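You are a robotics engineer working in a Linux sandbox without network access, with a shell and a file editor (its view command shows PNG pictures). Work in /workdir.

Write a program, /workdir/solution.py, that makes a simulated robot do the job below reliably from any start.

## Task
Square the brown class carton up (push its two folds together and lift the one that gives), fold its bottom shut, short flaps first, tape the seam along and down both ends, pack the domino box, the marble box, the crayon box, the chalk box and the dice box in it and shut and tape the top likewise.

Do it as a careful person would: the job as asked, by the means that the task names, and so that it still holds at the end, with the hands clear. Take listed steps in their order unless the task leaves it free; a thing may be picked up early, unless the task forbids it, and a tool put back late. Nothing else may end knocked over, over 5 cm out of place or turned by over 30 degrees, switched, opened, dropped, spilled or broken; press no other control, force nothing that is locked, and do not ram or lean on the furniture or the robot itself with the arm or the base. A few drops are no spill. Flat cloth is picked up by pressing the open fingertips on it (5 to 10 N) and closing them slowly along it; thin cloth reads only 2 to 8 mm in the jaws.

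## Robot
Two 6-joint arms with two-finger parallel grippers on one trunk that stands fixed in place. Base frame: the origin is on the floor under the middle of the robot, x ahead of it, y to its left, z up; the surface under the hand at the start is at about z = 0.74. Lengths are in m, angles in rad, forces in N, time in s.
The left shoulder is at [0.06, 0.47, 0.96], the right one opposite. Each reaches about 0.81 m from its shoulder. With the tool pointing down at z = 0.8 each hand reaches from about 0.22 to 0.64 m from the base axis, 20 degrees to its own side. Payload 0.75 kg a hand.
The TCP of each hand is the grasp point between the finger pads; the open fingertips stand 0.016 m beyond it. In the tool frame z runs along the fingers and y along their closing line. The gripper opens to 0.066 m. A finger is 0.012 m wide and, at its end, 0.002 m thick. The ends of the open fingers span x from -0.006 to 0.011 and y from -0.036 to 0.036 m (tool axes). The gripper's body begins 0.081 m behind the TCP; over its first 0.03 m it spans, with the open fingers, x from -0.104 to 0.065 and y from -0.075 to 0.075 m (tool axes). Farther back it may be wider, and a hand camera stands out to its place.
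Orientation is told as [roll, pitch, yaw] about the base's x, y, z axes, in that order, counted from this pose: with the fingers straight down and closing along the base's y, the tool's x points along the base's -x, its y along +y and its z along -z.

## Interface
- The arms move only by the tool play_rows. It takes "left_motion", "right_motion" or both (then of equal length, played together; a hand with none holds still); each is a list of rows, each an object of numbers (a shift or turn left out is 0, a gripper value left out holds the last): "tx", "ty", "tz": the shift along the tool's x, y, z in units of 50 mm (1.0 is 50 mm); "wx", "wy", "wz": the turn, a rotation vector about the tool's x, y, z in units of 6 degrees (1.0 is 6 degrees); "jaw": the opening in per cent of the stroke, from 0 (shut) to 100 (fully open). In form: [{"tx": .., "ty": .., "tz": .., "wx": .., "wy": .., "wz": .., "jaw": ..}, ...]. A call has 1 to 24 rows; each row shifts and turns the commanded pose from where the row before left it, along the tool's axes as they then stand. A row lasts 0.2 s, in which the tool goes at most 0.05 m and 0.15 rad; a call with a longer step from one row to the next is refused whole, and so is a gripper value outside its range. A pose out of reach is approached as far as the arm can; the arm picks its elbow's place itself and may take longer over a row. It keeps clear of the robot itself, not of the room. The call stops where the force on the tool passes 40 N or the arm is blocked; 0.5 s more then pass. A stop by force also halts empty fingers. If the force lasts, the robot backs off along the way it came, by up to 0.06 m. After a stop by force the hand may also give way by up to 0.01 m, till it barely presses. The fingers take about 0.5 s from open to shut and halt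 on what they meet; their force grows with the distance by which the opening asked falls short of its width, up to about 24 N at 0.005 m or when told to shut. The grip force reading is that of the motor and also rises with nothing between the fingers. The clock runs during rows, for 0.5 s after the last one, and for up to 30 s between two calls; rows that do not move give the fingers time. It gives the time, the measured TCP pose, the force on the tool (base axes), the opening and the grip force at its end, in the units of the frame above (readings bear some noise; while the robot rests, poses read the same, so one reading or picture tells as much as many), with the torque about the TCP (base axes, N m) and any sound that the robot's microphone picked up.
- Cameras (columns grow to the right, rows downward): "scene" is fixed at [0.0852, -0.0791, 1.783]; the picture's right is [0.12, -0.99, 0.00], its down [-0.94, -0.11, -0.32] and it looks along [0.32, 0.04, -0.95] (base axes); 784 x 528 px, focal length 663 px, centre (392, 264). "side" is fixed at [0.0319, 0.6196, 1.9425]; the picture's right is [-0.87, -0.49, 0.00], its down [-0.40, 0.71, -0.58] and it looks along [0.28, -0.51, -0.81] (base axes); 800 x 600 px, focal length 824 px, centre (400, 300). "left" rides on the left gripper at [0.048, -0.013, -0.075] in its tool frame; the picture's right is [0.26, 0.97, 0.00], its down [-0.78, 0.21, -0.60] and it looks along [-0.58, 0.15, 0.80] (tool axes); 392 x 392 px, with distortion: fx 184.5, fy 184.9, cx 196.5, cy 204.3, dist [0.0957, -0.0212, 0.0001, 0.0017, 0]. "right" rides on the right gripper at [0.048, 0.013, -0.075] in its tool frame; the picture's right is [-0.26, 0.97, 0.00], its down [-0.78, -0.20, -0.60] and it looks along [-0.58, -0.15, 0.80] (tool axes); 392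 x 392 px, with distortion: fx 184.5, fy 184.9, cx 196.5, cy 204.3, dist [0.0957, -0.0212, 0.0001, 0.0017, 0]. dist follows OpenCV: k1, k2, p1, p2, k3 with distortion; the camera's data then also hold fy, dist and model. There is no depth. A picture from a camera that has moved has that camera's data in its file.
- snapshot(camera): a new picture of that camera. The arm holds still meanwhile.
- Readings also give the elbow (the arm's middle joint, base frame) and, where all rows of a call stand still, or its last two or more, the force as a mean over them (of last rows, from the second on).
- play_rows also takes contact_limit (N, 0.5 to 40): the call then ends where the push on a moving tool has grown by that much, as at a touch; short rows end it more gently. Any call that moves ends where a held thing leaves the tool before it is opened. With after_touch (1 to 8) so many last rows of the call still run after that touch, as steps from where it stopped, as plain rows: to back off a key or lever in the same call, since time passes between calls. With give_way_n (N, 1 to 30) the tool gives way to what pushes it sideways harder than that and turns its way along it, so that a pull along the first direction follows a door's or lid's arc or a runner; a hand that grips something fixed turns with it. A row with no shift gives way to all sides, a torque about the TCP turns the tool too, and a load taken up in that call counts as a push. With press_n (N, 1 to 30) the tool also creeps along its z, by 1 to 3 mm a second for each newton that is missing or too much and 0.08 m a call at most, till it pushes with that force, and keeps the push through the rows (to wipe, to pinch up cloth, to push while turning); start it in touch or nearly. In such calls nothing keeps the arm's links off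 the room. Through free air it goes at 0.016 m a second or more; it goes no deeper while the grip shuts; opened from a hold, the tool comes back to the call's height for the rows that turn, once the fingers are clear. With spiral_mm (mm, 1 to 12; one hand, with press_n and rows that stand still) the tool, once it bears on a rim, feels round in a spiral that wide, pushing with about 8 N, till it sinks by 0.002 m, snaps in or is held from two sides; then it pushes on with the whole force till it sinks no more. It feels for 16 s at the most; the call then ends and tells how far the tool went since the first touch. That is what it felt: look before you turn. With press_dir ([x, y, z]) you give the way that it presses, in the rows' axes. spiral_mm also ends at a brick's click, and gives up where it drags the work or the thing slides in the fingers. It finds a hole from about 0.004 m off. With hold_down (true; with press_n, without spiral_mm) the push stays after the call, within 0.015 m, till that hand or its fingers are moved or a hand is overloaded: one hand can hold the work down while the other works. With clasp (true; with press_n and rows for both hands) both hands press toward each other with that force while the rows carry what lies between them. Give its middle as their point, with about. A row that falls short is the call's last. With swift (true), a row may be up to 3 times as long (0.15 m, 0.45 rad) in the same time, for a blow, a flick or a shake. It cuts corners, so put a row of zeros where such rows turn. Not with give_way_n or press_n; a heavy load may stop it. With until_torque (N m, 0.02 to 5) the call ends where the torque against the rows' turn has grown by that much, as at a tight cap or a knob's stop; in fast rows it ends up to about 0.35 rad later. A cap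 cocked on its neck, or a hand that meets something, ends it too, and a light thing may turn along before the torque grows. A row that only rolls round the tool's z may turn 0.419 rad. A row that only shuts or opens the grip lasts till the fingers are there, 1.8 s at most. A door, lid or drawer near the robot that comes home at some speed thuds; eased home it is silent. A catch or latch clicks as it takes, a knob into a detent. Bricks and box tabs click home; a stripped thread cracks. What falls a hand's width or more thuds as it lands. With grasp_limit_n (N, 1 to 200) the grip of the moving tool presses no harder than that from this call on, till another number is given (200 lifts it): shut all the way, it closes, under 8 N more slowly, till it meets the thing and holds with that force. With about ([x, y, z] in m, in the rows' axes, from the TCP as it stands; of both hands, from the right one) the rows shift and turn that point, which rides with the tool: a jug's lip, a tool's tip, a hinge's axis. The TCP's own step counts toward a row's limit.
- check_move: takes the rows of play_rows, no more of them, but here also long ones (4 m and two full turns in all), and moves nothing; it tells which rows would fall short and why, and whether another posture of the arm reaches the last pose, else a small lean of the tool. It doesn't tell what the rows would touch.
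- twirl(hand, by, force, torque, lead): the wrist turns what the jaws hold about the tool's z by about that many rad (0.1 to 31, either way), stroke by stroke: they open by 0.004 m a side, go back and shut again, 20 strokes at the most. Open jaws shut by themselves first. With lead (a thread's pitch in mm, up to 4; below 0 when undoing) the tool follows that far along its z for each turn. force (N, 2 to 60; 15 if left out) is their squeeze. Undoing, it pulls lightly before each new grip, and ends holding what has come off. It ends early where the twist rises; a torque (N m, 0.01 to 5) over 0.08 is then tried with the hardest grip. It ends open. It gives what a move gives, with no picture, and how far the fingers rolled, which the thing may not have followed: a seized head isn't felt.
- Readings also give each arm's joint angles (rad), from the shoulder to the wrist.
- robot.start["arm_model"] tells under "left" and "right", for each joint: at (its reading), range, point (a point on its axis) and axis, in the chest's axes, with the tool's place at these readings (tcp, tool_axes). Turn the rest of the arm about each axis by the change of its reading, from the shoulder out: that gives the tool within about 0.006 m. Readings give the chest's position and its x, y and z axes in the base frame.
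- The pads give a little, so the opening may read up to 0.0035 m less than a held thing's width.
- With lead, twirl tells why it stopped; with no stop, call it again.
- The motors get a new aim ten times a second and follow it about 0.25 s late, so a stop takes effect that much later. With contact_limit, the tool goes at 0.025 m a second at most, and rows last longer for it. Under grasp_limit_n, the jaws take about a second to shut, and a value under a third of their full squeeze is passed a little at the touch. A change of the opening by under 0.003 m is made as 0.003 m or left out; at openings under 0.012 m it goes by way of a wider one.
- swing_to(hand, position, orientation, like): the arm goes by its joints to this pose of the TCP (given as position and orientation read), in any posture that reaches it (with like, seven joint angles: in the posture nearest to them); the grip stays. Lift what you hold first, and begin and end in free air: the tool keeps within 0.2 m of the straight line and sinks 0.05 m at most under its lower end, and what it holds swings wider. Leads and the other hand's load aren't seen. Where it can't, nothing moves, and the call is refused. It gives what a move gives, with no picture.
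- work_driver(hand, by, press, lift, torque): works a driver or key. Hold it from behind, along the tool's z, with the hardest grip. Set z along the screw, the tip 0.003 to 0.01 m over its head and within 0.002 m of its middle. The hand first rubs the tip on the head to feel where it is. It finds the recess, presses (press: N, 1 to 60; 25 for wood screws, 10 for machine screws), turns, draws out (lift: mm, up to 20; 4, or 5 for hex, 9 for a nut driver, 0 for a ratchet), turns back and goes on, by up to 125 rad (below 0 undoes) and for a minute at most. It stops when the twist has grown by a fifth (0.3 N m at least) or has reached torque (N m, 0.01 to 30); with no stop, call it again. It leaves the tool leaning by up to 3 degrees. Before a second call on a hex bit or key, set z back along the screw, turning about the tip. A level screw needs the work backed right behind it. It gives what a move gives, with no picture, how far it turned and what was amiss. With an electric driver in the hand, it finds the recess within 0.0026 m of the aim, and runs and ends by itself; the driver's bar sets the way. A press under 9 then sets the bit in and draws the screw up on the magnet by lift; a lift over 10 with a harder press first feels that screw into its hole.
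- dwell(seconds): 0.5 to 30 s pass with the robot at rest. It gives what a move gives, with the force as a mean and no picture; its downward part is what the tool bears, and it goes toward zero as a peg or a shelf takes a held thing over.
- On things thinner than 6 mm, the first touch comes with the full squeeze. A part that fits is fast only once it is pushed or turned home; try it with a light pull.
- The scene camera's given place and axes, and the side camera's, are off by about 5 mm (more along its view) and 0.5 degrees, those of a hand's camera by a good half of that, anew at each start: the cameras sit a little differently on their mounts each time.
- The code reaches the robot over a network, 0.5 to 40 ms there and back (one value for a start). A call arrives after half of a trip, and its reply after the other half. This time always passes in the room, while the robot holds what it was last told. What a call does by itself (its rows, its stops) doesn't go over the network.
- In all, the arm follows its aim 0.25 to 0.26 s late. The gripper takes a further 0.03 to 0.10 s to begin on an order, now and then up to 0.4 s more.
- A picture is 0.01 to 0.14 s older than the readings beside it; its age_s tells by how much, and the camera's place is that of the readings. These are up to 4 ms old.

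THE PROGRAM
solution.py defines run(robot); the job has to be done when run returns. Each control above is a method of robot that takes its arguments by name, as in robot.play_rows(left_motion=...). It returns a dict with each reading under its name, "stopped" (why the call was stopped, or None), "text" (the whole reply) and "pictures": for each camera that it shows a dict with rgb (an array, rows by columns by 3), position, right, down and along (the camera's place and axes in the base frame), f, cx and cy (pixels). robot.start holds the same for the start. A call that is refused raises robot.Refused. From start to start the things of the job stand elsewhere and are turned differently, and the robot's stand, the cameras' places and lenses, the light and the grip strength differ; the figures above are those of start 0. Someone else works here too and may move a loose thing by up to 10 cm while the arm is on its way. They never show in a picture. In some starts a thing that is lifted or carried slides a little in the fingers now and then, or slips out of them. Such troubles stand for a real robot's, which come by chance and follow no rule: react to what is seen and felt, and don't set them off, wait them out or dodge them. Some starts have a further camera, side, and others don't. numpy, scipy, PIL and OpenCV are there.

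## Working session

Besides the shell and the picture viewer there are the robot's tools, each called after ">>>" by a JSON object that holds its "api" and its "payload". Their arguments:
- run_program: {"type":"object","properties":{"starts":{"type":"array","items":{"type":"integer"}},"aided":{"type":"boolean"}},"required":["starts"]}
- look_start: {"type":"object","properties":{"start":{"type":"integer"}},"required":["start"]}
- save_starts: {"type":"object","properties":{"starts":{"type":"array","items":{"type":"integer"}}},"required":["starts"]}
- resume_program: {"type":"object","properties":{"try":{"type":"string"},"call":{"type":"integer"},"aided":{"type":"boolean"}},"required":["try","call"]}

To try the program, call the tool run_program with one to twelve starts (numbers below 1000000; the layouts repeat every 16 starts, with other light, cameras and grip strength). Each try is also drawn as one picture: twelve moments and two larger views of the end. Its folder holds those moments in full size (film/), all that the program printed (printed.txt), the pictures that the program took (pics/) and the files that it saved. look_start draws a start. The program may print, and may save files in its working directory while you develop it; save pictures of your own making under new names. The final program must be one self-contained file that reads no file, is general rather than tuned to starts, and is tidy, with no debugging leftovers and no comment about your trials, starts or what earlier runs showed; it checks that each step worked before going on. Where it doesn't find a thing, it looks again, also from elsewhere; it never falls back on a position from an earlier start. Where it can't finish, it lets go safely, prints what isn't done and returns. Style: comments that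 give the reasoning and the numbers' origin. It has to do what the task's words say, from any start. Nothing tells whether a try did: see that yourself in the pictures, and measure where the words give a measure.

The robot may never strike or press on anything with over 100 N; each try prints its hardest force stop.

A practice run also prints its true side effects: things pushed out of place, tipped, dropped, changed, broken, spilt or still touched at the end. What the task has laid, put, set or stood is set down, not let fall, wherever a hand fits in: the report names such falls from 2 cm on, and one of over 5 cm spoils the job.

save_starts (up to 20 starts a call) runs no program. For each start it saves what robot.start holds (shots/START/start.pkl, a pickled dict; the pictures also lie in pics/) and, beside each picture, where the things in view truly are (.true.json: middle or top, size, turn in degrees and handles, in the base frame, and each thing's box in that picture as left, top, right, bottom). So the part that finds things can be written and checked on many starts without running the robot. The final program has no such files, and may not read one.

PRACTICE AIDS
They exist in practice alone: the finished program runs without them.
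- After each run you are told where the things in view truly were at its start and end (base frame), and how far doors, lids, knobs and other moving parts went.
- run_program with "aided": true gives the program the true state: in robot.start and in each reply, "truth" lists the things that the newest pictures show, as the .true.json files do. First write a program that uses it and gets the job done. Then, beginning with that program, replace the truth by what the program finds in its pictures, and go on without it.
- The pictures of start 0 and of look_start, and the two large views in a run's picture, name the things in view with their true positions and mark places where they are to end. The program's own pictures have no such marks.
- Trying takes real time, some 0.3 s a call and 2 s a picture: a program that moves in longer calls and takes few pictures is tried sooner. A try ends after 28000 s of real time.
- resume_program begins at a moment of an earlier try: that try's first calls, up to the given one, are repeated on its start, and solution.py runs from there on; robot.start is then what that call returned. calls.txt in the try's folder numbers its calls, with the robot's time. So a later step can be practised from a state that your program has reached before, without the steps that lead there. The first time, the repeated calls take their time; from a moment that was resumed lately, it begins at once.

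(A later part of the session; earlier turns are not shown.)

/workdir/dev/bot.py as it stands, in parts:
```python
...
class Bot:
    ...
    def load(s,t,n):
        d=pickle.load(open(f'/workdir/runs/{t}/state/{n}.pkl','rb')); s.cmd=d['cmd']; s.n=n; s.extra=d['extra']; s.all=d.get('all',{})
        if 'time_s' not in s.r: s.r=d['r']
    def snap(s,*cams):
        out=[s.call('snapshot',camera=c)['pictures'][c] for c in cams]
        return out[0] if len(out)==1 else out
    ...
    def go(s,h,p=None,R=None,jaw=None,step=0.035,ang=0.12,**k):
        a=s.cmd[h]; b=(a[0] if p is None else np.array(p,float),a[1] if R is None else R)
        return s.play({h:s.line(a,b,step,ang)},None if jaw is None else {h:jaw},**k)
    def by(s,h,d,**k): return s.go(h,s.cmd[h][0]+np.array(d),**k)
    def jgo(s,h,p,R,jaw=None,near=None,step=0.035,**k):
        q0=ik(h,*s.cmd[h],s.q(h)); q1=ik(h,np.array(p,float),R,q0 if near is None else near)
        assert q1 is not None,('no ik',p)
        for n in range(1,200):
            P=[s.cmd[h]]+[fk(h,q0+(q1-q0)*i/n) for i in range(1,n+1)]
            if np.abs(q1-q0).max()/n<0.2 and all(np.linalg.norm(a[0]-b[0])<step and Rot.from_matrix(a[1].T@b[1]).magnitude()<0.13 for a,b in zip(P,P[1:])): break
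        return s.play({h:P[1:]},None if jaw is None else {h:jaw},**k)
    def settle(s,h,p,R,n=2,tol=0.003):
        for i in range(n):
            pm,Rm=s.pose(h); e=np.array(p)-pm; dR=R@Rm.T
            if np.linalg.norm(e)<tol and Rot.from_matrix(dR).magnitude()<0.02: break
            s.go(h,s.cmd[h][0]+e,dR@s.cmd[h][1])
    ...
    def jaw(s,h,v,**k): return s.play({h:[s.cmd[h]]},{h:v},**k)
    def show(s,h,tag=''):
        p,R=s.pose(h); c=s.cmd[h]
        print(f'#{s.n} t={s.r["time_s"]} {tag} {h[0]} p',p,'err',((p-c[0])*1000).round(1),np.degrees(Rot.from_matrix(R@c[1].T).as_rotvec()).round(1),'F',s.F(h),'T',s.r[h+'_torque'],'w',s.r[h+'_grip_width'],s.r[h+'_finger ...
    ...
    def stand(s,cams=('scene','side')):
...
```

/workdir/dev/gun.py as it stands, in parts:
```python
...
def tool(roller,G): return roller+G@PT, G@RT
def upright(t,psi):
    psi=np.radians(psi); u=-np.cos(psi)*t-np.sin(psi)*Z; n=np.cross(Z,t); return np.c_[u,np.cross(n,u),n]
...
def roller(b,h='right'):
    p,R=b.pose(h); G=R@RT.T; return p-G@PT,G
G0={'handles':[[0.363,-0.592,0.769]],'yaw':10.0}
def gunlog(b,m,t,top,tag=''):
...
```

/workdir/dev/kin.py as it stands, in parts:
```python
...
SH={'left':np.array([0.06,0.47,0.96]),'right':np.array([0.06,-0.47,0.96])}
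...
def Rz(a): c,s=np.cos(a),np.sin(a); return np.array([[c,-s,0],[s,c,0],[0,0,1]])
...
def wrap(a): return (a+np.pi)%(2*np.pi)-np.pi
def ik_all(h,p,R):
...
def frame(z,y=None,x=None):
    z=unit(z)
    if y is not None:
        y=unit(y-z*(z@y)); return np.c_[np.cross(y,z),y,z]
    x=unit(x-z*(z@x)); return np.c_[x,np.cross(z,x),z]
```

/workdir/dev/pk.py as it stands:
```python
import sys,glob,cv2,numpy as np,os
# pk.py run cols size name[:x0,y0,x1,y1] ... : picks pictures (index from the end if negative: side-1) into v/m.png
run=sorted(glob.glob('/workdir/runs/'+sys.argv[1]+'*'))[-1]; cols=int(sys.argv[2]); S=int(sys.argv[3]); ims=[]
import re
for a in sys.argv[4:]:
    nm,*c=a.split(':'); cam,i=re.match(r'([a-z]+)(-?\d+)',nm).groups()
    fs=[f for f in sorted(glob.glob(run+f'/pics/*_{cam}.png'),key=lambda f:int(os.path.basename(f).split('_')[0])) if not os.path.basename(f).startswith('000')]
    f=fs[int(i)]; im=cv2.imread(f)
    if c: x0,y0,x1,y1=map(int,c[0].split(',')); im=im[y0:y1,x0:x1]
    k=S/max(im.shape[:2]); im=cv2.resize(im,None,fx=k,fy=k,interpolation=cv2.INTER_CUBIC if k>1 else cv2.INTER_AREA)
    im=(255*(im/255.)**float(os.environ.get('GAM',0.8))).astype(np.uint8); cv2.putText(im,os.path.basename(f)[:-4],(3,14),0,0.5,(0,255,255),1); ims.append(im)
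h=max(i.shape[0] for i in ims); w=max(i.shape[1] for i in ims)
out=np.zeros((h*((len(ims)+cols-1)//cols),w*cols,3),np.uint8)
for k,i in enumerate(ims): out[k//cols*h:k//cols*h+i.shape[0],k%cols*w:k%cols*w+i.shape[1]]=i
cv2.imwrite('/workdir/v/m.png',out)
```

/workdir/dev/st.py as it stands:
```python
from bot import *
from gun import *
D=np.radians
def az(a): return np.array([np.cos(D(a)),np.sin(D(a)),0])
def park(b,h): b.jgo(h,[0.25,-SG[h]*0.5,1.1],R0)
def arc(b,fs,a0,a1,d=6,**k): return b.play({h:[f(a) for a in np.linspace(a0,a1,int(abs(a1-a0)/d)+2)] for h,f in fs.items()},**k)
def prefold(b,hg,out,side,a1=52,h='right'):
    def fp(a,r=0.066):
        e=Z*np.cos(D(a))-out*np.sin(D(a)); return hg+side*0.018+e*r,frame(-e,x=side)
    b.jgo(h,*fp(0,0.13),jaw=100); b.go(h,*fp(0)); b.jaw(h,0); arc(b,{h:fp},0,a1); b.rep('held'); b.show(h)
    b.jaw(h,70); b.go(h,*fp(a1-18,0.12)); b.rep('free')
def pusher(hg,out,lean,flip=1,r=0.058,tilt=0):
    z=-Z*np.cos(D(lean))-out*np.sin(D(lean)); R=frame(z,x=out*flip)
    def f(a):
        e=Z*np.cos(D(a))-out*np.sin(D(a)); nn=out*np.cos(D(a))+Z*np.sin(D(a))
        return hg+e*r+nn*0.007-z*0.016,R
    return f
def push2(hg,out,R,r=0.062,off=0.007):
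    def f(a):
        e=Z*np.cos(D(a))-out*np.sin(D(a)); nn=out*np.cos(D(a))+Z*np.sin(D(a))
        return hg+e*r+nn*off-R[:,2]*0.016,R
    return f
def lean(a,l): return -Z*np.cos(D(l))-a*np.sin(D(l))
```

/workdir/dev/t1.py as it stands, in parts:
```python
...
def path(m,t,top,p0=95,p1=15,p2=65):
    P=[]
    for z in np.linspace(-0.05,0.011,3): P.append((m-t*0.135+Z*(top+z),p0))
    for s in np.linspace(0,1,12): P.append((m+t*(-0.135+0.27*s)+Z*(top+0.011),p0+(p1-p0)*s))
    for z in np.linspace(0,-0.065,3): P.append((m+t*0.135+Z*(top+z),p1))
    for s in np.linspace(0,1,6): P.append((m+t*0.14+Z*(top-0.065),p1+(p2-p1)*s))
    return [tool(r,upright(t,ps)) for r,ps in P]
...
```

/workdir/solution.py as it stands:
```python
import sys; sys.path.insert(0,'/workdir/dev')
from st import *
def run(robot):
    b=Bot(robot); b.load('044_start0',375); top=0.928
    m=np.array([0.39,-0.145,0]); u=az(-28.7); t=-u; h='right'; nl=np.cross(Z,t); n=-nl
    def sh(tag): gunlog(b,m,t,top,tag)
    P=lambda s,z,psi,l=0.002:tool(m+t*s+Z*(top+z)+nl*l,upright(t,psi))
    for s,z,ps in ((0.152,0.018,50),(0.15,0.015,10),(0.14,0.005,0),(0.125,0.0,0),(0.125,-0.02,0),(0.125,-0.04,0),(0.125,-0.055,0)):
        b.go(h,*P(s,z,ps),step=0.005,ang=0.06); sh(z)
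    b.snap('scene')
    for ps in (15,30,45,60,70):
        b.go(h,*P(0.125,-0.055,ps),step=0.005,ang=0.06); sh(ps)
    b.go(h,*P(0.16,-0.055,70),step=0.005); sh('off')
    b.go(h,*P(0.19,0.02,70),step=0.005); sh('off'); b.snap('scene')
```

```bash
cd /workdir; cat > dev/t2.py <<'E'
import sys,glob,json; sys.path.insert(0,'dev')
from kin import *
np.set_printoptions(precision=3,suppress=True,linewidth=170)
for s in range(16):
    T={}
    for f in glob.glob(f'shots/{s}/pics/*.true.json'): T.update({t['name']:t for t in json.load(open(f))['things']})
    o=f'{s:2d} '
    g=T.get('goods board'); o+='board %s %4.0f|'%(np.array(g['centre'][:2]).round(2),g['yaw'])
    for n in ('domino','marble','crayon','chalk','dice'):
        t=T.get(n+' box')
        if not t: o+=' --------------|'; continue
        P=np.array(t['centre']); d=P-SH['left']; rho=np.hypot(*d[:2]); rel=(t['yaw']-np.degrees(np.arctan2(d[1],d[0]))+90)%180-90
        e=Rz(np.radians(t['yaw']))@X; e*=np.sign(e@d); P[2]=0.772
        l=next((l for l in range(0,60,2) if np.linalg.norm(P-0.2*(e*np.sin(np.radians(l))-Z*np.cos(np.radians(l)))-SH['left'])<0.595),99)
        o+=' %.2f %3.0f l=%2d|'%(rho,rel,l)
    print(o)
print(T['goods board'],T['domino box']); print([k for k in T])
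print({k:v for k,v in T.items() if 'card' in k or 'gun' in k})
E
python dev/t2.py
```

```text
 0 board [0.48 0.21]  -93| 0.58  34 l= 0| 0.49  37 l= 0| 0.40  20 l= 0| 0.54  26 l= 0| 0.44  35 l= 0|Traceback (most recent call last):
  File "/workdir/dev/t2.py", line 8, in <module>
    g=T.get('goods board'); o+='board %s %4.0f|'%(np.array(g['centre'][:2]).round(2),g['yaw'])
                                                           ~^^^^^^^^^^
TypeError: 'NoneType' object is not subscriptable
```

```bash
cd /workdir; sed -i "s/g=T.get('goods board'); o+=/g=T.get('goods board') or {'centre':[0,0],'yaw':0}; o+=/" dev/t2.py; python dev/t2.py | cut -c1-900
```

```text
 0 board [0.48 0.21]  -93| 0.58  34 l= 0| 0.49  37 l= 0| 0.40  20 l= 0| 0.54  26 l= 0| 0.44  35 l= 0|
 1 board [0 0]    0| 0.71   8 l=34| 0.58   4 l= 0| 0.58 -11 l= 0| 0.70   1 l=34| 0.57   2 l= 0|
 2 board [0 0]    0| 0.53 -42 l= 0| 0.42 -60 l= 0| 0.57 -67 l= 0| 0.60 -47 l= 6| 0.50 -59 l= 0|
 3 board [0 0]    0| 0.49  -4 l= 0| 0.62 -12 l= 8| 0.62   6 l= 8| 0.49  10 l= 0| 0.61   2 l= 6|
 4 board [0 0]    0| 0.52 -39 l= 0| 0.64 -40 l=18| 0.55 -24 l= 0| 0.46 -28 l= 0| 0.59 -27 l= 0|
 5 board [0 0]    0| 0.50  66 l= 0| 0.55  45 l= 0| 0.69  57 l=99| 0.59  72 l= 0| 0.61  57 l=10|
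 6 board [0 0]    0| 0.48   4 l= 0| 0.61  -5 l= 4| 0.63  12 l=10| 0.49  18 l= 0| 0.61   9 l= 4|
 7 board [0 0]    0| 0.44 -73 l= 0| 0.40  82 l= 0| 0.57  85 l= 0| 0.54 -74 l= 0| 0.49  89 l= 0|
 8 board [0 0]    0| 0.45  24 l= 0| 0.56  10 l= 0| 0.62  27 l=10| 0.49  37 l= 0| 0.59  24 l= 0|
 9 board [0.44 0.19]   38| 0.44 -22 l= 0| 0.57 -26 l= 0| 0.53  -6 l= 0| 0.40  -7 l= 0| 0.54 -11 l= 0|
10 board [0.49 0.11] -109| 0.64  27 l=16| 0.53  28 l= 0| 0.47  12 l= 0| 0.61  20 l= 4| 0.50  25 l= 0|
11 board [0.53 0.16]  -99| 0.65  30 l=18| 0.55  31 l= 0| 0.47  16 l= 0| 0.61  23 l= 6| 0.51  30 l= 0|
12 board [0 0]    0| 0.59  55 l= 0| 0.54  61 l= 0| 0.40  52 l= 0| 0.52  50 l= 0| 0.47  62 l= 0|
13 board [0.45 0.32]  171| 0.38 -64 l= 0| 0.32  89 l= 0| 0.49 -90 l= 0| 0.47 -67 l= 0| 0.41 -85 l= 0|
14 board [0.45 0.14]   93| 0.42  46 l= 0| 0.51  27 l= 0| 0.61  42 l= 8| 0.49  56 l= 0| 0.55  40 l= 0|
15 board [0.48 0.24]   45| 0.44 -23 l= 0| 0.57 -27 l= 0| 0.53  -8 l= 0| 0.41  -8 l= 0| 0.54 -13 l= 0|
{'name': 'goods board', 'centre': [0.482, 0.24, 0.744], 'size': [0.24, 0.26, 0.009], 'yaw': 45.0, 'tilt': 0, 'foot_top_z': [0.74, 0.749], 'box': [140, 114, 287, 252]} {'name': 'domino box', 'centre': [0.48, 0.326, 0.767], 'size': [0.115, 0.05, 0.036], 'yaw': 138.0, 'tilt': 0, 'foot_top_z': [0.749, 0.785], 'box': [229, 184, 279, 233]}
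['domino box', 'brown class carton inside', 'marble box', 'crayon box', 'chalk box', 'dice box', 'brown class carton left bottom flap', 'brown class carton front bottom flap', 'goods board', 'brown class carton back bottom flap', 'brown class carton left wall', 'brown class carton right bottom flap', 'brown class carton back wall', 'brown class carton left top flap', 'brown class carton right wall', 'brown class carton front top flap']
{}
```

```bash
cd /workdir; python - <<'E'
import cv2,numpy as np
ims=[]
for s in (1,5,10,3,9,13):
    im=cv2.imread(f'shots/{s}/pics/000_scene.png'); im=cv2.resize(im,None,fx=0.66,fy=0.66,interpolation=cv2.INTER_AREA); cv2.putText(im,str(s),(5,20),0,0.7,(0,255,255),2); ims.append(im)
cv2.imwrite('v/m.png',np.vstack([np.hstack(ims[:3]),np.hstack(ims[3:])]))
E
```

```text
(no output)
```

View /workdir/v/m.png

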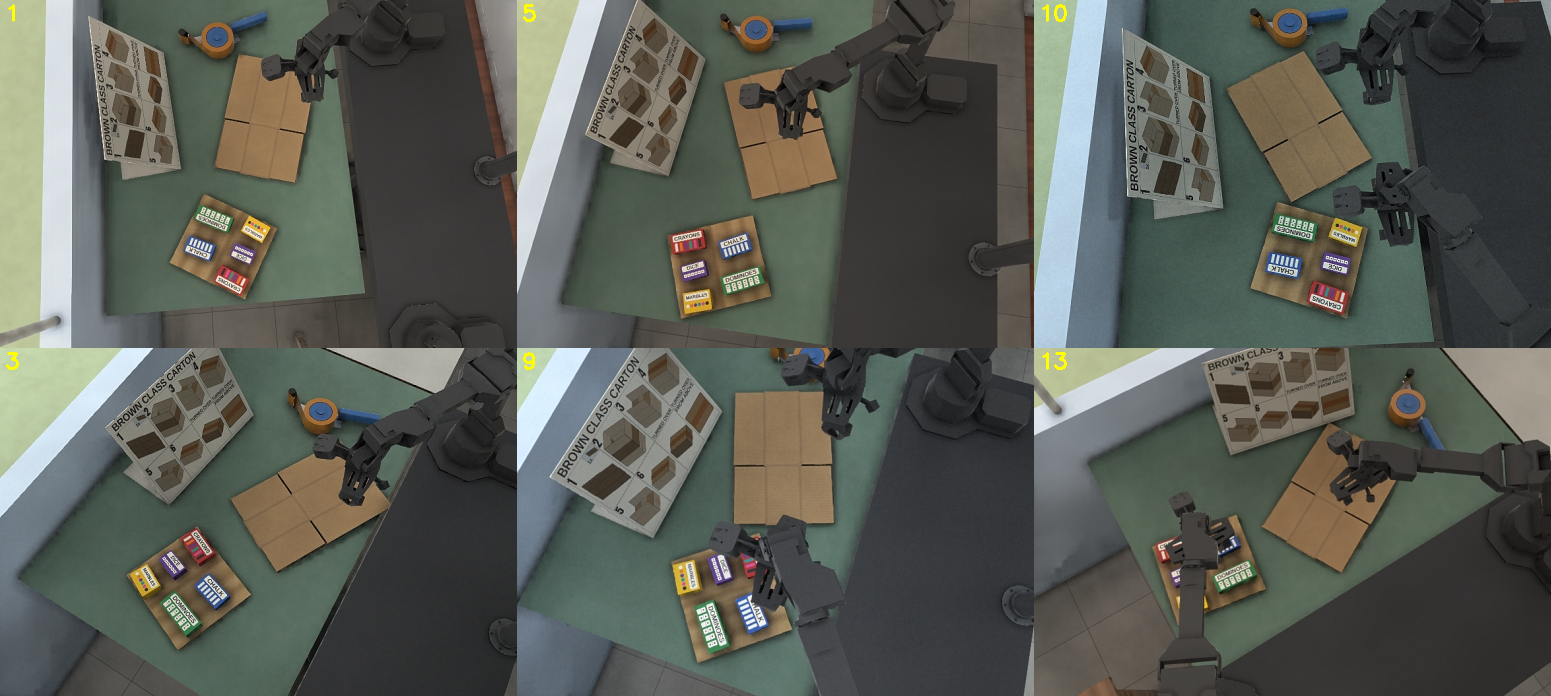

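```bash
cd /workdir; cat runs/045_start0/printed.txt | cut -c1-200; cat runs/043_start0/solution.py; grep -v '^   !! .* picture' runs/043_start0/printed.txt | cut -c1-170 | head -30; python dev/pk.py 045 3 500 side4:250,100,650,500 side9:250,100,650,500 side-3:250,100,650,500
```

```text
377 0.018 read [154.   5.   3.] F [-2.   2.7 -5.6] w 0.0219 true [158.   9. -10.] psi 52 swivel 1
380 0.015 read [147.   2.  -0.] F [-2.1  1.  -3.8] w 0.0219 true [139.   8. -13.] psi 12 swivel 2
382 0.005 read [146.  -2.  -7.] F [ 3.2 -1.2 -2.5] w 0.0219 true [136.   4. -20.] psi 3 swivel 0
   !! 383 heard: rip
384 0.0 read [136.  -1. -16.] F [ 6.5 -1.  -4.1] w 0.0219 true [127.   9. -28.] psi 2 swivel 1
   !! 385 heard: rip
386 -0.02 read [136.  -2. -30.] F [ 4.  -0.5 -3. ] w 0.0219 true [126.   9. -45.] psi 4 swivel 1
388 -0.04 read [135.  -2. -50.] F [ 3.9  0.6 -1.9] w 0.0219 true [125.  10. -64.] psi 3 swivel 1
   !! 389 right hand out of reach, approached as far as the arm can: row 4 (row 4: the arm would meet the robot's body; short by 0.004 m and 0.0 rad)
390 -0.055 read [135.  -1. -52.] F [-0.5  7.2  9.4] w 0.0219 true [125.  10. -68.] psi 3 swivel 1
393 15 read [129.   2. -72.] F [ 6.8 -2.6 -5.5] w 0.0219 true [124.  15. -89.] psi 18 swivel 2
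395 30 read [122.   4. -74.] F [ 3.2 -2.7 -5.2] w 0.022 true [125.  17. -94.] psi 34 swivel 4
397 45 read [125.   4. -69.] F [ 4.7 -3.5 -4.2] w 0.022 true [134.  16. -87.] psi 49 swivel 3
399 60 read [142.   1. -65.] F [ 7.2 -2.   0.6] w 0.022 true [156.  10. -79.] psi 65 swivel 2
401 70 read [136.  -0. -60.] F [ 5.1 -1.3  2.6] w 0.022 true [153.  13. -70.] psi 75 swivel 3
403 off read [150.   9. -66.] F [-1.7  2.3 -4.9] w 0.022 true [165.  14. -77.] psi 73 swivel 2
   !! 404 heard: snap
405 off read [180.   5.   9.] F [-1.6  3.2 -6. ] w 0.022 true [196.  12.  -3.] psi 73 swivel 2
import sys; sys.path.insert(0,'/workdir/dev')
from st import *
def run(robot):
    b=Bot(robot); b.load('039_start0',329); top=0.928
    m=np.array([0.390,-0.145,0]); u=az(-27.1); t=-u; h='right'; nl=np.cross(Z,t); n=-nl
    def sh(tag): gunlog(b,m,t,top,tag)
    P=lambda s,z,psi:tool(m+t*s+Z*(top+z)+nl*0.012,upright(t,psi))
    b.go(h,*P(-0.115,0.035,70),step=0.01); sh('tilted')
    b.go(h,*P(-0.105,0.016,65),step=0.005); sh('on')
    for s in (-0.085,-0.065,-0.045,-0.025):
        b.go(h,*P(s,0.016,65),step=0.005); sh(s)
    b.sync('left'); b.by('left',Z*0.05+t*0.04); sh('left up')
    a=unit(n+0.6*t); R=frame(lean(a,48),x=a); p=m+0.063*n+0.02*t+Z*top-R[:,2]*0.016
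    b.go('left',p+n*0.05+t*0.08+Z*0.06,R,jaw=30); b.go('left',p+Z*0.02); b.settle('left',p+Z*0.02,R); b.by('left',-Z*0.04); sh('left side')
    for s in (0.01,0.04,0.07,0.1,0.125):
        b.go(h,*P(s,0.016,62),step=0.005); sh(s)
    b.snap('scene')
331 tilted read [-115.   12.   18.] F [-3.  -3.4 -1.7] w 0.0219 true [-116.    1.   14.] psi 71 swivel -3
   !! 332 heard: rip
333 on read [-118.   14.   14.] F [-2.4 -1.6  4. ] w 0.0219 true [-121.    4.   10.] psi 63 swivel -3
335 -0.085 read [-97.  11.  14.] F [-1.6 -2.4  2.2] w 0.0222 true [-105.    3.   12.] psi 61 swivel -2
   !! 336 heard: rip
337 -0.065 read [-74.   9.  14.] F [-2.1 -2.3  2.9] w 0.022 true [-81.   3.  11.] psi 62 swivel -2
   !! 338 heard: rip
339 -0.045 read [-55.   8.  15.] F [-1.4 -3.3  3.8] w 0.022 true [-62.   2.  11.] psi 62 swivel -2
   !! 340 heard: rip
341 -0.025 read [-35.   9.  15.] F [-1.2 -3.5  3.5] w 0.022 true [-41.   4.  12.] psi 62 swivel -1
343 left up read [-31.   8.  16.] F [-0.2 -1.4  3.5] w 0.022 true [-36.   6.  12.] psi 63 swivel -1
349 left side read [-32.   9.  16.] F [-0.3 -1.5  3. ] w 0.022 true [-37.   7.  12.] psi 63 swivel -1
   !! 350 heard: rip, rip
351 0.01 read [-1.  8. 17.] F [-0.9 -2.5  3.5] w 0.022 true [-3.  9. 11.] psi 60 swivel -0
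   !! 352 heard: rip
353 0.04 read [26. 10. 17.] F [-0.5  0.6  2.9] w 0.022 true [23.  8. 12.] psi 59 swivel -1
   !! 354 heard: rip
355 0.07 read [57. 11. 18.] F [-1.5  2.4  2.7] w 0.022 true [54. 10. 12.] psi 59 swivel -1
357 0.1 read [87. 10. 19.] F [-0.6  2.3  3.7] w 0.022 true [83. 10. 12.] psi 58 swivel -1
359 0.125 read [110.   9.  19.] F [-1.3  2.3  3.5] w 0.022 true [106.  11.  12.] psi 58 swivel -0
```

View /workdir/v/m.png

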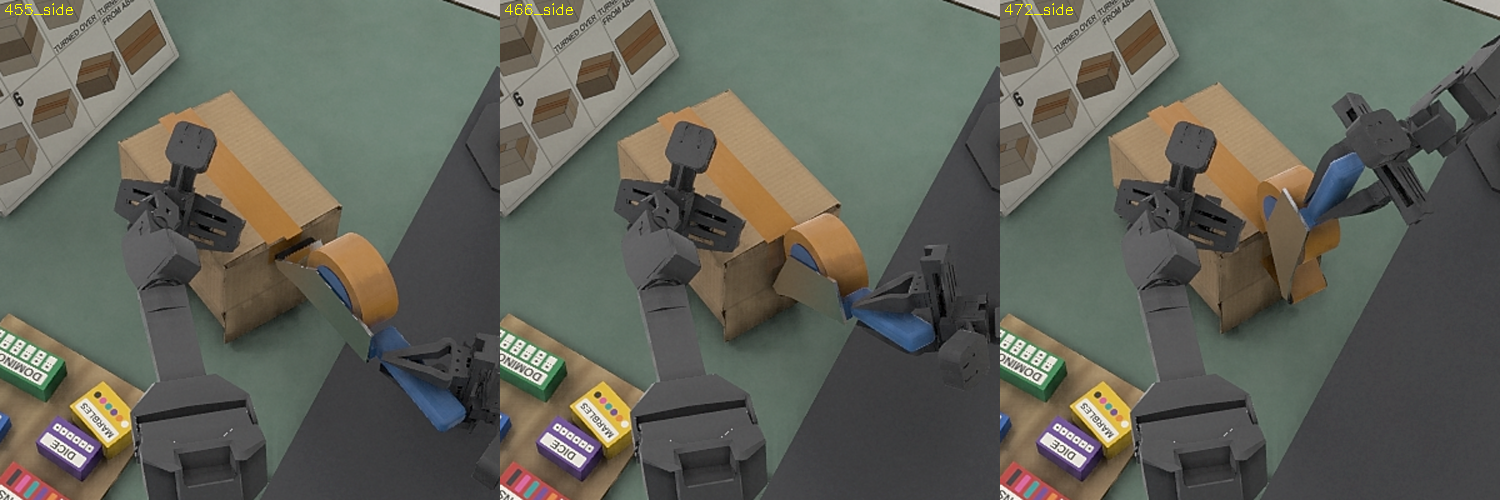

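```bash
cd /workdir; cat > solution.py <<'E'
import sys; sys.path.insert(0,'/workdir/dev')
from st import *
def run(robot):
    b=Bot(robot); b.load('045_start0',405); top=0.928
    m,u,d,th=b.stand(); t=-u; h='right'; nl=np.cross(Z,t); n=-nl
    def sh(tag): gunlog(b,m,t,top,tag)
    P=lambda s,z,psi,l=0.010:tool(m+t*s+Z*(top+z)+nl*l,upright(t,psi))
    b.go(h,*P(0.15,0.07,70,0.03)); b.go(h,*P(-0.1,0.07,70,0.03)); b.go(h,*P(-0.16,0.06,75)); 
    for s,z,ps in ((-0.16,-0.04,80),(-0.14,-0.04,80),(-0.125,-0.04,80),(-0.125,-0.025,80),(-0.125,-0.01,80),(-0.125,0.005,80),(-0.12,0.016,70),(-0.1,0.016,65)):
        b.go(h,*P(s,z,ps),step=0.005,ang=0.06); sh(z)
    b.go(h,*P(-0.1,0.12,65)); b.snap('scene','left','right')
E
python dev/dry.py
```

```text
[] dry ok
```

>>> {"api": "resume_program", "payload": {"try": "045_start0", "call": 405, "aided": true}}

```text
start 0: the program ran to its end; ended at 698 s after 25 calls; force stops 0; side effects: class carton back bottom is still touched; class gun is still touched; picture: runs/046_start0/film.png
truly, at the start (base frame, m): brown class carton middle [0.387, -0.092, 0.742], turned -76.0 degrees; domino box middle [0.543, 0.148, 0.767], turned 0.0 degrees; brown class carton inside top [0.344, -0.103, 0.828], turned -76.0 degrees; marble box middle [0.41, 0.13, 0.768], turned -7.0 degrees; crayon box middle [0.422, 0.299, 0.763], turned -5.0 degrees; chalk box middle [0.549, 0.248, 0.762], turned 2.0 degrees; dice box middle [0.419, 0.213, 0.765], turned -1.0 degrees; brown class carton left bottom flap middle [0.292, -0.079, 0.749], turned to 0.0 degrees (shut 90.0, open 0.0); brown class carton front bottom flap middle [0.296, -0.114, 0.742], turned to 0.0 degrees (shut 90.0, open 0.0); brown class carton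 left wall middle [0.379, -0.058, 0.749], turned to 2.0 degrees (shut 90.0, open 0.0); goods board middle [0.485, 0.211, 0.744], turned -93.0 degrees; brown class carton back bottom flap middle [0.337, -0.279, 0.752], turned to 0.0 degrees (shut 90.0, open 0.0); brown class carton back wall middle [0.428, -0.257, 0.752], turned to 178.0 degrees (shut 90.0, open 0.0); brown class carton left top flap middle [0.466, -0.036, 0.749], turned to 0.0 degrees (shut 90.0, open 0.0); brown class carton front top flap middle [0.479, -0.07, 0.742], turned to 0.0 degrees (shut 90.0, open 0.0); brown class carton back top flap middle [0.519, -0.234, 0.752], turned to 0.0 degrees (shut 90.0, open 0.0)
truly, at the end (base frame, m): brown class carton middle [0.377, -0.233, 0.876], turned -25.0 degrees; domino box middle [0.543, 0.148, 0.767], turned 0.0 degrees; brown class carton inside top [0.413, -0.153, 0.92], turned -25.0 degrees; marble box middle [0.4, 0.163, 0.768], turned -19.0 degrees; crayon box middle [0.422, 0.299, 0.763], turned -5.0 degrees; chalk box middle [0.549, 0.248, 0.762], turned 2.0 degrees; dice box middle [0.42, 0.216, 0.765], turned -5.0 degrees; brown class carton back bottom flap middle [0.437, -0.116, 0.925], turned to 90.3 degrees (shut 90.0, open 0.0); brown class carton left bottom flap middle [0.344, -0.123, 0.922], turned to 90.0 degrees (shut 90.0, open 0.0); brown class carton back wall middle [0.455, -0.077, 0.874], turned to 92.2 degrees (shut 90.0, open 0.0); blue tape gun middle [0.495, -0.207, 1.185], turned -23.0 degrees; brown class carton front bottom flap middle [0.395, -0.193, 0.926], turned to 90.1 degrees (shut 90.0, open 0.0); brown class carton left wall middle [0.305, -0.104, 0.875], turned to 87.8 degrees (shut 90.0, open 0.0); brown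 class carton right bottom flap middle [0.488, -0.186, 0.922], turned to 90.0 degrees (shut 90.0, open 0.0); brown class carton back top flap middle [0.45, -0.088, 0.782], turned to 14.1 degrees (shut 90.0, open 0.0); brown class carton left top flap middle [0.305, -0.106, 0.785], turned to 0.4 degrees (shut 90.0, open 0.0)
truly, parts that move: brown class carton left bottom flap turns from 90 (shut) to 0 (open) degrees: 0 at the start, 0 to 90 on the way, 90 at the end; brown class carton front bottom flap turns from 90 (shut) to 0 (open) degrees: 0 at the start, 0 to 90.2 on the way, 90.1 at the end; brown class carton left wall turns from 90 (shut) to 0 (open) degrees: 2 at the start, 2 to 87.8 on the way, 87.8 at the end; brown class carton back bottom flap turns from 90 (shut) to 0 (open) degrees: 0 at the start, 0 to 90.3 on the way, 90.3 at the end; brown class carton back wall turns from 90 (shut) to 0 (open) degrees: 178 at the start, 92.2 to 178 on the way, 92.2 at the end; brown class carton left top flap turns from 90 (shut) to 0 (open) degrees: 0 at the start, 0 to 0.4 on the way, 0.4 at the end; brown class carton front top flap turns from 90 (shut) to 0 (open) degrees: 0 at the start, 0 to 0 on the way, 0 at the end; brown class carton back top flap turns from 90 (shut) to 0 (open) degrees: 0 at the start, 0 to 14.1 on the way, 14.1 at the end
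407 m [ 0.416 -0.155] L,W 0.2435 0.1726 yaw -24.2 bbf=90.3 btf=14.1 bw=92.2 fbf=90.1 lbf=90 ltf=0.4 lw=87.8 rbf=90
412 -0.04 read [-167.   20.  -40.] F [-0.9 -0.3 -3. ] w 0.022 true [-163.   21.  -44.] psi 82 swivel -0
414 -0.04 read [-147.   23.  -58.] F [-3.7 -3.1 -3.4] w 0.022 true [-143.   24.  -62.] psi 84 swivel 1
416 -0.04 read [-136.   23.  -57.] F [-4.6 -3.3 -3.1] w 0.0219 true [-133.   23.  -61.] psi 82 swivel 1
418 -0.025 read [-135.   27.  -48.] F [-1.2 -2.1 -6. ] w 0.0219 true [-134.   25.  -52.] psi 82 swivel 1
420 -0.01 read [-135.   25.  -30.] F [-1.3  0.3 -6. ] w 0.0219 true [-135.   22.  -34.] psi 82 swivel 0
422 0.005 read [-135.   24.  -12.] F [-0.   0.3 -5.7] w 0.0219 true [-136.   22.  -16.] psi 81 swivel 0
424 0.016 read [-135.   23.    1.] F [-3.7 -2.9 -2.3] w 0.0219 true [-134.   22.   -4.] psi 72 swivel 1
426 0.016 read [-124.   24.   10.] F [-4.2 -2.1 -0.3] w 0.0219 true [-128.   22.    5.] psi 64 swivel 1
```

```bash
cd /workdir; cat > dev/t3.py <<'E'
import sys,glob,pickle,os; sys.path.insert(0,'dev')
from kin import *
np.set_printoptions(precision=3,suppress=True,linewidth=170)
import matplotlib; matplotlib.use('Agg'); import matplotlib.pyplot as plt
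E
python -c "import matplotlib" ; cat > dev/t3.py <<'E'
import sys,glob,pickle,os; sys.path.insert(0,'dev')
from kin import *
import cv2
np.set_printoptions(precision=3,suppress=True,linewidth=170)
D={'left':[],'right':[]}
for run in sorted(glob.glob('runs/*')):
    fs=sorted(glob.glob(run+'/state/*.pkl'),key=lambda f:int(os.path.basename(f)[:-4])); prev={}
    for f in fs:
        d=pickle.load(open(f,'rb'))
        if 'left_position' not in d['r']: continue
        for h in D:
            q=np.array(d['r'][h+'_joint angles'])[[0,1,3,4,5,6]]; S=ik_all(h,*d['cmd'][h])
            if not S: continue
            qc=min(S,key=lambda x:np.abs(wrap(x-q)).sum()); qc=q+wrap(qc-q)
            if h in prev and np.abs(qc-prev[h][1]).max()>0.01 and np.abs(qc-q).max()>1e-3 and d['r'][h+'_grip_width']>0.03:
                D[h].append(np.r_[q,q-qc,q-prev[h][0],d['r'][h+'_contact_force']])
            prev[h]=q,qc
for h in D:
    A=np.array(D[h]); print(h,len(A))
    for j in range(6):
        o=f'j{j} '
        for sg in (1,-1):
            e=A[A[:,12+j]*sg>0.02,6+j]*1000; o+=f' dir{sg:+d} n={len(e):3d} pct {np.percentile(e,[10,30,50,70,90]).round(0)}'
        print(o)
E
python dev/t3.py
```

```text
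left 113
j0  dir+1 n= 21 pct [-10.  -1.   0.   2.  12.] dir-1 n= 24 pct [-42. -15.   1.   4.   7.]
j1  dir+1 n= 40 pct [-41. -24. -20. -17.  -5.] dir-1 n= 38 pct [-7.  0. 10. 15. 20.]
j2  dir+1 n= 40 pct [-18.  -9.  -5.   1.  10.] dir-1 n= 41 pct [-7. -2.  5. 10. 16.]
j3  dir+1 n= 34 pct [-21. -15.  -9.  -0.  14.] dir-1 n= 33 pct [-22. -11.  -8.  -2.   8.]
j4  dir+1 n= 48 pct [-15. -10.  -7.  -4.  -0.] dir-1 n= 38 pct [-1.  3.  7. 10. 12.]
j5  dir+1 n= 35 pct [-8. -5.  1.  3. 13.] dir-1 n= 41 pct [-28.  -1.   3.   8.  14.]
right 159
j0  dir+1 n= 31 pct [-38.  -9.  -3.  -1.   2.] dir-1 n= 43 pct [-4.  1.  3.  5.  9.]
j1  dir+1 n= 50 pct [-5.  1.  3.  5. 11.] dir-1 n= 44 pct [-3.  9. 22. 27. 31.]
j2  dir+1 n= 61 pct [-19. -15.  -9.  -5.  10.] dir-1 n= 43 pct [-5.  3.  8. 13. 18.]
j3  dir+1 n= 35 pct [-52.  -9.   2.   9.  37.] dir-1 n= 28 pct [ 3.  6.  9. 14. 34.]
j4  dir+1 n= 51 pct [-15. -10.  -5.  -2.   5.] dir-1 n= 62 pct [-6.  0.  4.  7. 16.]
j5  dir+1 n= 48 pct [-56. -12.  -3.   1.  10.] dir-1 n= 54 pct [-11.  -2.   5.  16.  38.]Traceback (most recent call last):
  File "<string>", line 1, in <module>
    import matplotlib
ModuleNotFoundError: No module named 'matplotlib'
```

```bash
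cd /workdir; ls runs/039_start0/pics runs/040_start0/pics runs/041_start0/pics runs/042_start0/pics runs/044_start0/pics| grep -E 'left.png|right.png' | tr '\n' ' '; python dev/pk.py 046 3 520 scene-1:130,0,660,528 left-1 right-1
```

```text
374_right.png 375_left.png 385_right.png 393_right.png 408_left.png 410_left.png 
```

View /workdir/v/m.png

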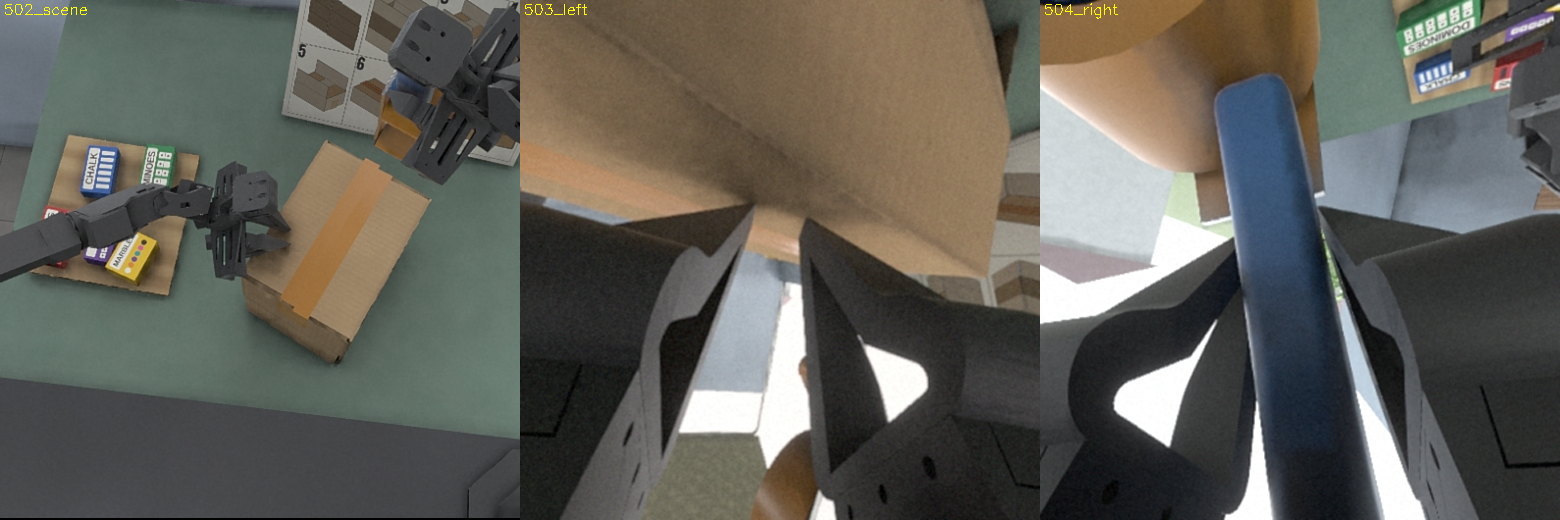

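```bash
cd /workdir; cat > solution.py <<'E'
import sys; sys.path.insert(0,'/workdir/dev')
from st import *
def run(robot):
    b=Bot(robot); b.load('046_start0',414); top=0.928
    m=np.array([0.416,-0.155,0]); u=az(-24.4); t=-u; h='right'; nl=np.cross(Z,t); n=-nl
    def sh(tag): gunlog(b,m,t,top,tag)
    P=lambda s,z,psi,l=0.0:tool(m+t*s+Z*(top+z)+nl*l,upright(t,psi))
    l=0
    for s,z,ps in [(-0.145,-0.055,80),(-0.145,-0.055,80),(-0.145,-0.055,80),(-0.125,-0.055,80)]+[(-0.125,z,80) for z in (-0.04,-0.03,-0.02,-0.01,0,0.01)]+[(-0.12,0.016,70),(-0.105,0.016,65)]:
        b.go(h,*P(s,z,ps,l),step=0.005,ang=0.06); sh(z); l-=0.8*(roller(b)[0]-m)@nl
    b.go(h,*P(-0.1,0.12,65))
    g=G0; hp=np.array(g['handles'][0]); G=Rz(D(g['yaw'])); ro=hp+G@np.array([0.235,-0.034,0]); p,R=tool(ro,G)
    b.jgo(h,p+Z*0.25,R); b.go(h,p+Z*0.04); b.settle(h,p+Z*0.03,R); b.by(h,-Z*0.033,step=0.008); b.show(h); b.jaw(h,70); b.by(h,Z*0.12)
    b.by('left',Z*0.1); park(b,'left'); park(b,h); b.extra=b.stand(); print(b.all['blue tape gun'])
E
python dev/dry.py
```

```text
[] dry ok
```

>>> {"api": "resume_program", "payload": {"try": "046_start0", "call": 414, "aided": true}}

```text
start 0: the program ran to its end; ended at 734 s after 39 calls; force stops 0; side effects: none; picture: runs/047_start0/film.png
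truly, at the start (base frame, m): brown class carton middle [0.387, -0.092, 0.742], turned -76.0 degrees; domino box middle [0.543, 0.148, 0.767], turned 0.0 degrees; brown class carton inside top [0.344, -0.103, 0.828], turned -76.0 degrees; marble box middle [0.41, 0.13, 0.768], turned -7.0 degrees; crayon box middle [0.422, 0.299, 0.763], turned -5.0 degrees; chalk box middle [0.549, 0.248, 0.762], turned 2.0 degrees; dice box middle [0.419, 0.213, 0.765], turned -1.0 degrees; brown class carton left bottom flap middle [0.292, -0.079, 0.749], turned to 0.0 degrees (shut 90.0, open 0.0); brown class carton front bottom flap middle [0.296, -0.114, 0.742], turned to 0.0 degrees (shut 90.0, open 0.0); brown class carton left wall middle [0.379, -0.058, 0.749], turned to 2.0 degrees (shut 90.0, open 0.0); goods board middle [0.485, 0.211, 0.744], turned -93.0 degrees; brown class carton back bottom flap middle [0.337, -0.279, 0.752], turned to 0.0 degrees (shut 90.0, open 0.0); brown class carton back wall middle [0.428, -0.257, 0.752], turned to 178.0 degrees (shut 90.0, open 0.0); brown class carton left top flap middle [0.466, -0.036, 0.749], turned to 0.0 degrees (shut 90.0, open 0.0); brown class carton front top flap middle [0.479, -0.07, 0.742], turned to 0.0 degrees (shut 90.0, open 0.0); brown class carton back top flap middle [0.519, -0.234, 0.752], turned to 0.0 degrees (shut 90.0, open 0.0)
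truly, at the end (base frame, m): brown class carton middle [0.372, -0.244, 0.876], turned -25.0 degrees; domino box middle [0.543, 0.148, 0.767], turned 0.0 degrees; brown class carton inside top [0.408, -0.165, 0.921], turned -25.0 degrees; marble box middle [0.4, 0.163, 0.768], turned -19.0 degrees; crayon box middle [0.422, 0.299, 0.763], turned -5.0 degrees; chalk box middle [0.549, 0.248, 0.762], turned 2.0 degrees; dice box middle [0.42, 0.216, 0.765], turned -5.0 degrees; brown class carton front bottom flap middle [0.39, -0.205, 0.927], turned to 90.0 degrees (shut 90.0, open 0.0); blue tape gun middle [0.461, -0.57, 0.769], turned 8.0 degrees; brown class carton left bottom flap middle [0.338, -0.135, 0.923], turned to 90.0 degrees (shut 90.0, open 0.0); brown class carton right bottom flap middle [0.483, -0.198, 0.923], turned to 90.0 degrees (shut 90.0, open 0.0); brown class carton front top flap middle [0.371, -0.245, 0.783], turned to -0.5 degrees (shut 90.0, open 0.0); brown class carton left wall middle [0.3, -0.116, 0.876], turned to 87.8 degrees (shut 90.0, open 0.0); brown class carton back bottom flap middle [0.432, -0.128, 0.927], turned to 90.3 degrees (shut 90.0, open 0.0)
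truly, parts that move: brown class carton left bottom flap turns from 90 (shut) to 0 (open) degrees: 0 at the start, 0 to 90 on the way, 90 at the end; brown class carton front bottom flap turns from 90 (shut) to 0 (open) degrees: 0 at the start, 0 to 90.1 on the way, 90 at the end; brown class carton left wall turns from 90 (shut) to 0 (open) degrees: 2 at the start, 2 to 87.8 on the way, 87.8 at the end; brown class carton back bottom flap turns from 90 (shut) to 0 (open) degrees: 0 at the start, 0 to 90.3 on the way, 90.3 at the end; brown class carton back wall turns from 90 (shut) to 0 (open) degrees: 178 at the start, 92.2 to 178 on the way, 92.2 at the end; brown class carton left top flap turns from 90 (shut) to 0 (open) degrees: 0 at the start, 0 to 0.4 on the way, 0.4 at the end; brown class carton front top flap turns from 90 (shut) to 0 (open) degrees: 0 at the start, -0.5 to 0 on the way, -0.5 at the end; brown class carton back top flap turns from 90 (shut) to 0 (open) degrees: 0 at the start, 0 to 14.1 on the way, 6.6 at the end
416 -0.055 read [-153.   14.  -57.] F [-0.1  0.4 -3.7] w 0.022 true [-149.   13.  -61.] psi 82 swivel -0
418 -0.055 read [-150.    4.  -63.] F [ 3.2  2.  -5.1] w 0.022 true [-147.    3.  -67.] psi 83 swivel 0
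420 -0.055 read [-151.    0.  -63.] F [ 1.8  2.8 -5.5] w 0.022 true [-145.    1.  -67.] psi 83 swivel 0
422 -0.055 read [-137.    0.  -73.] F [-4.8 -3.8 -3.6] w 0.0219 true [-134.   -1.  -77.] psi 83 swivel 1
424 -0.04 read [-136.    4.  -65.] F [-2.  -0.  -4.7] w 0.0219 true [-135.    2.  -69.] psi 82 swivel 1
426 -0.03 read [-136.   -0.  -50.] F [-0.4  1.3 -6.5] w 0.0219 true [-136.   -2.  -55.] psi 82 swivel 1
428 -0.02 read [-136.   -1.  -39.] F [-0.   0.8 -5.9] w 0.0219 true [-135.   -4.  -44.] psi 82 swivel 0
430 -0.01 read [-137.   -1.  -27.] F [-0.3  1.5 -5. ] w 0.0219 true [-136.   -3.  -31.] psi 82 swivel 1
432 0 read [-137.   -1.  -17.] F [ 0.2  1.  -6.6] w 0.0219 true [-136.   -5.  -21.] psi 81 swivel 0
434 0.01 read [-137.   -1.   -5.] F [ 0.1  1.5 -6.8] w 0.0219 true [-136.   -4.   -9.] psi 81 swivel 0
436 0.016 read [-136.   -1.   -2.] F [-4.3 -4.  -3.1] w 0.0219 true [-134.   -1.   -7.] psi 72 swivel 2
438 0.016 read [-131.    3.    6.] F [-5.1 -3.2 -1.2] w 0.0219 true [-133.   -0.    1.] psi 64 swivel 1
#445 t=717.5  r p [ 0.404 -0.586  0.76 ] err [-4.9 -1.9  4.6] [ 0.6  0.2 -1.3] F [-3.5  1.9  4.9] T [0.19, 0.16, 0.16] w 0.0219 24.9
453 m [ 0.411 -0.167] L,W 0.2439 0.1735 yaw -24.5 bbf=90.3 fbf=90 lbf=90 lw=87.8 rbf=90
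{'name': 'blue tape gun', 'centre': [0.461, -0.57, 0.769], 'size': [0.307, 0.125, 0.058], 'yaw': 8.0, 'tilt': 0, 'foot_top_z': [0.74, 0.798], 'handles': [[0.371, -0.6, 0.769]]}
```

```bash
cd /workdir; grep -c rip runs/0{39,40,41,42,43,44}_start0/printed.txt; cat runs/044_start0/printed.txt | cut -c1-130; cat > solution.py <<'E'
import sys; sys.path.insert(0,'/workdir/dev')
from st import *
def run(robot):
    b=Bot(robot); b.load('047_start0',453); m,u,d,th=b.extra; n=np.cross(Z,u)
    b.jgo('left',m-u*0.2+n*0.05+Z*0.98,frame(-Z+u*0.3,x=-u),jaw=100); b.snap('left')
    b.jgo('right',m+u*0.15-n*0.16+Z*0.95,frame(-Z+n*0.9-u*0.3,x=u),jaw=100); b.snap('right')
    park(b,'left'); b.snap('scene','side')
E
python dev/dry.py
```

```text
runs/039_start0/printed.txt:0
runs/040_start0/printed.txt:2
runs/041_start0/printed.txt:1
runs/042_start0/printed.txt:2
runs/043_start0/printed.txt:7
runs/044_start0/printed.txt:6
362 m [ 0.39  -0.145] L,W 0.2439 0.1713 yaw -28.7 bbf=90.3 btf=11.9 bw=92.3 fbf=90.3 lbf=90 lw=87.7 rbf=90 rw=87.7
363 start read [109.  13.  19.] F [-2.6  2.7  3.2] w 0.022 true [105.  13.  12.] psi 58 swivel -1
   !! 364 heard: snap, rip
365 0.07 read [68. -2. 18.] F [0.5 2.3 3.6] w 0.022 true [66. -0. 11.] psi 58 swivel -0
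   !! 366 heard: rip, rip
367 0.02 read [18. -6. 17.] F [ 1.9 -2.9  5.6] w 0.022 true [15. -6. 11.] psi 58 swivel -1
   !! 368 heard: rip
369 0.05 read [36. -1. 18.] F [-2.5  1.6  1.7] w 0.022 true [34. -3. 11.] psi 57 swivel -1
   !! 370 heard: rip
371 0.08 read [65. -1. 18.] F [-2.1  1.7  2. ] w 0.022 true [61. -2. 11.] psi 56 swivel -1
   !! 372 heard: rip
373 0.105 read [90. -1. 18.] F [-2.   1.4  1.9] w 0.022 true [86. -2. 11.] psi 56 swivel -1
   !! 374 heard: rip
375 0.13 read [114.  -1.  19.] F [-2.2  0.9  2.9] w 0.022 true [111.  -2.  11.] psi 56 swivel -1
377 0.012 read [127.  -2.  15.] F [-2.5  2.4  0.6] w 0.0224 true [117.  -3.  11.] psi 34 swivel -0
379 0.0 read [131.  -3.   8.] F [-1.2  2.3  2. ] w 0.0226 true [118.  -3.  11.] psi 13 swivel -0
381 -0.005 read [128.  -6.   4.] F [2.5 0.1 2.5] w 0.023 true [115.  -2.  13.] psi 2 swivel -0
383 -0.025 read [116.  -5.  -8.] F [ 0.2 -1.2  3.7] w 0.0239 true [102.  -2.  11.] psi -2 swivel 0
385 -0.045 read [114.  -5. -21.] F [ 1.4 -2.3  4.2] w 0.0256 true [99.  0. 11.] psi -6 swivel 1
387 -0.065 read [112.  -6. -35.] F [ 0.8 -1.1  8.3] w 0.0277 true [99. -1. 11.] psi -11 swivel 1Traceback (most recent call last):
  File "/workdir/dev/dry.py", line 30, in <module>
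    with contextlib.redirect_stdout(buf): runpy.run_path('/workdir/solution.py')['run'](Fake(*(m.groups() if m else ())))
                                          ~~~~~~~~~~~~~~~~~~~~~~~~~~~~~~~~~~~~~~~~~~~~~^^^^^^^^^^^^^^^^^^^^^^^^^^^^^^^^^^
  File "/workdir/solution.py", line 4, in run
    b=Bot(robot); b.load('047_start0',453); m,u,d,th=b.extra; n=np.cross(Z,u)
                                            ^^^^^^^^
ValueError: not enough values to unpack (expected 4, got 3)
```

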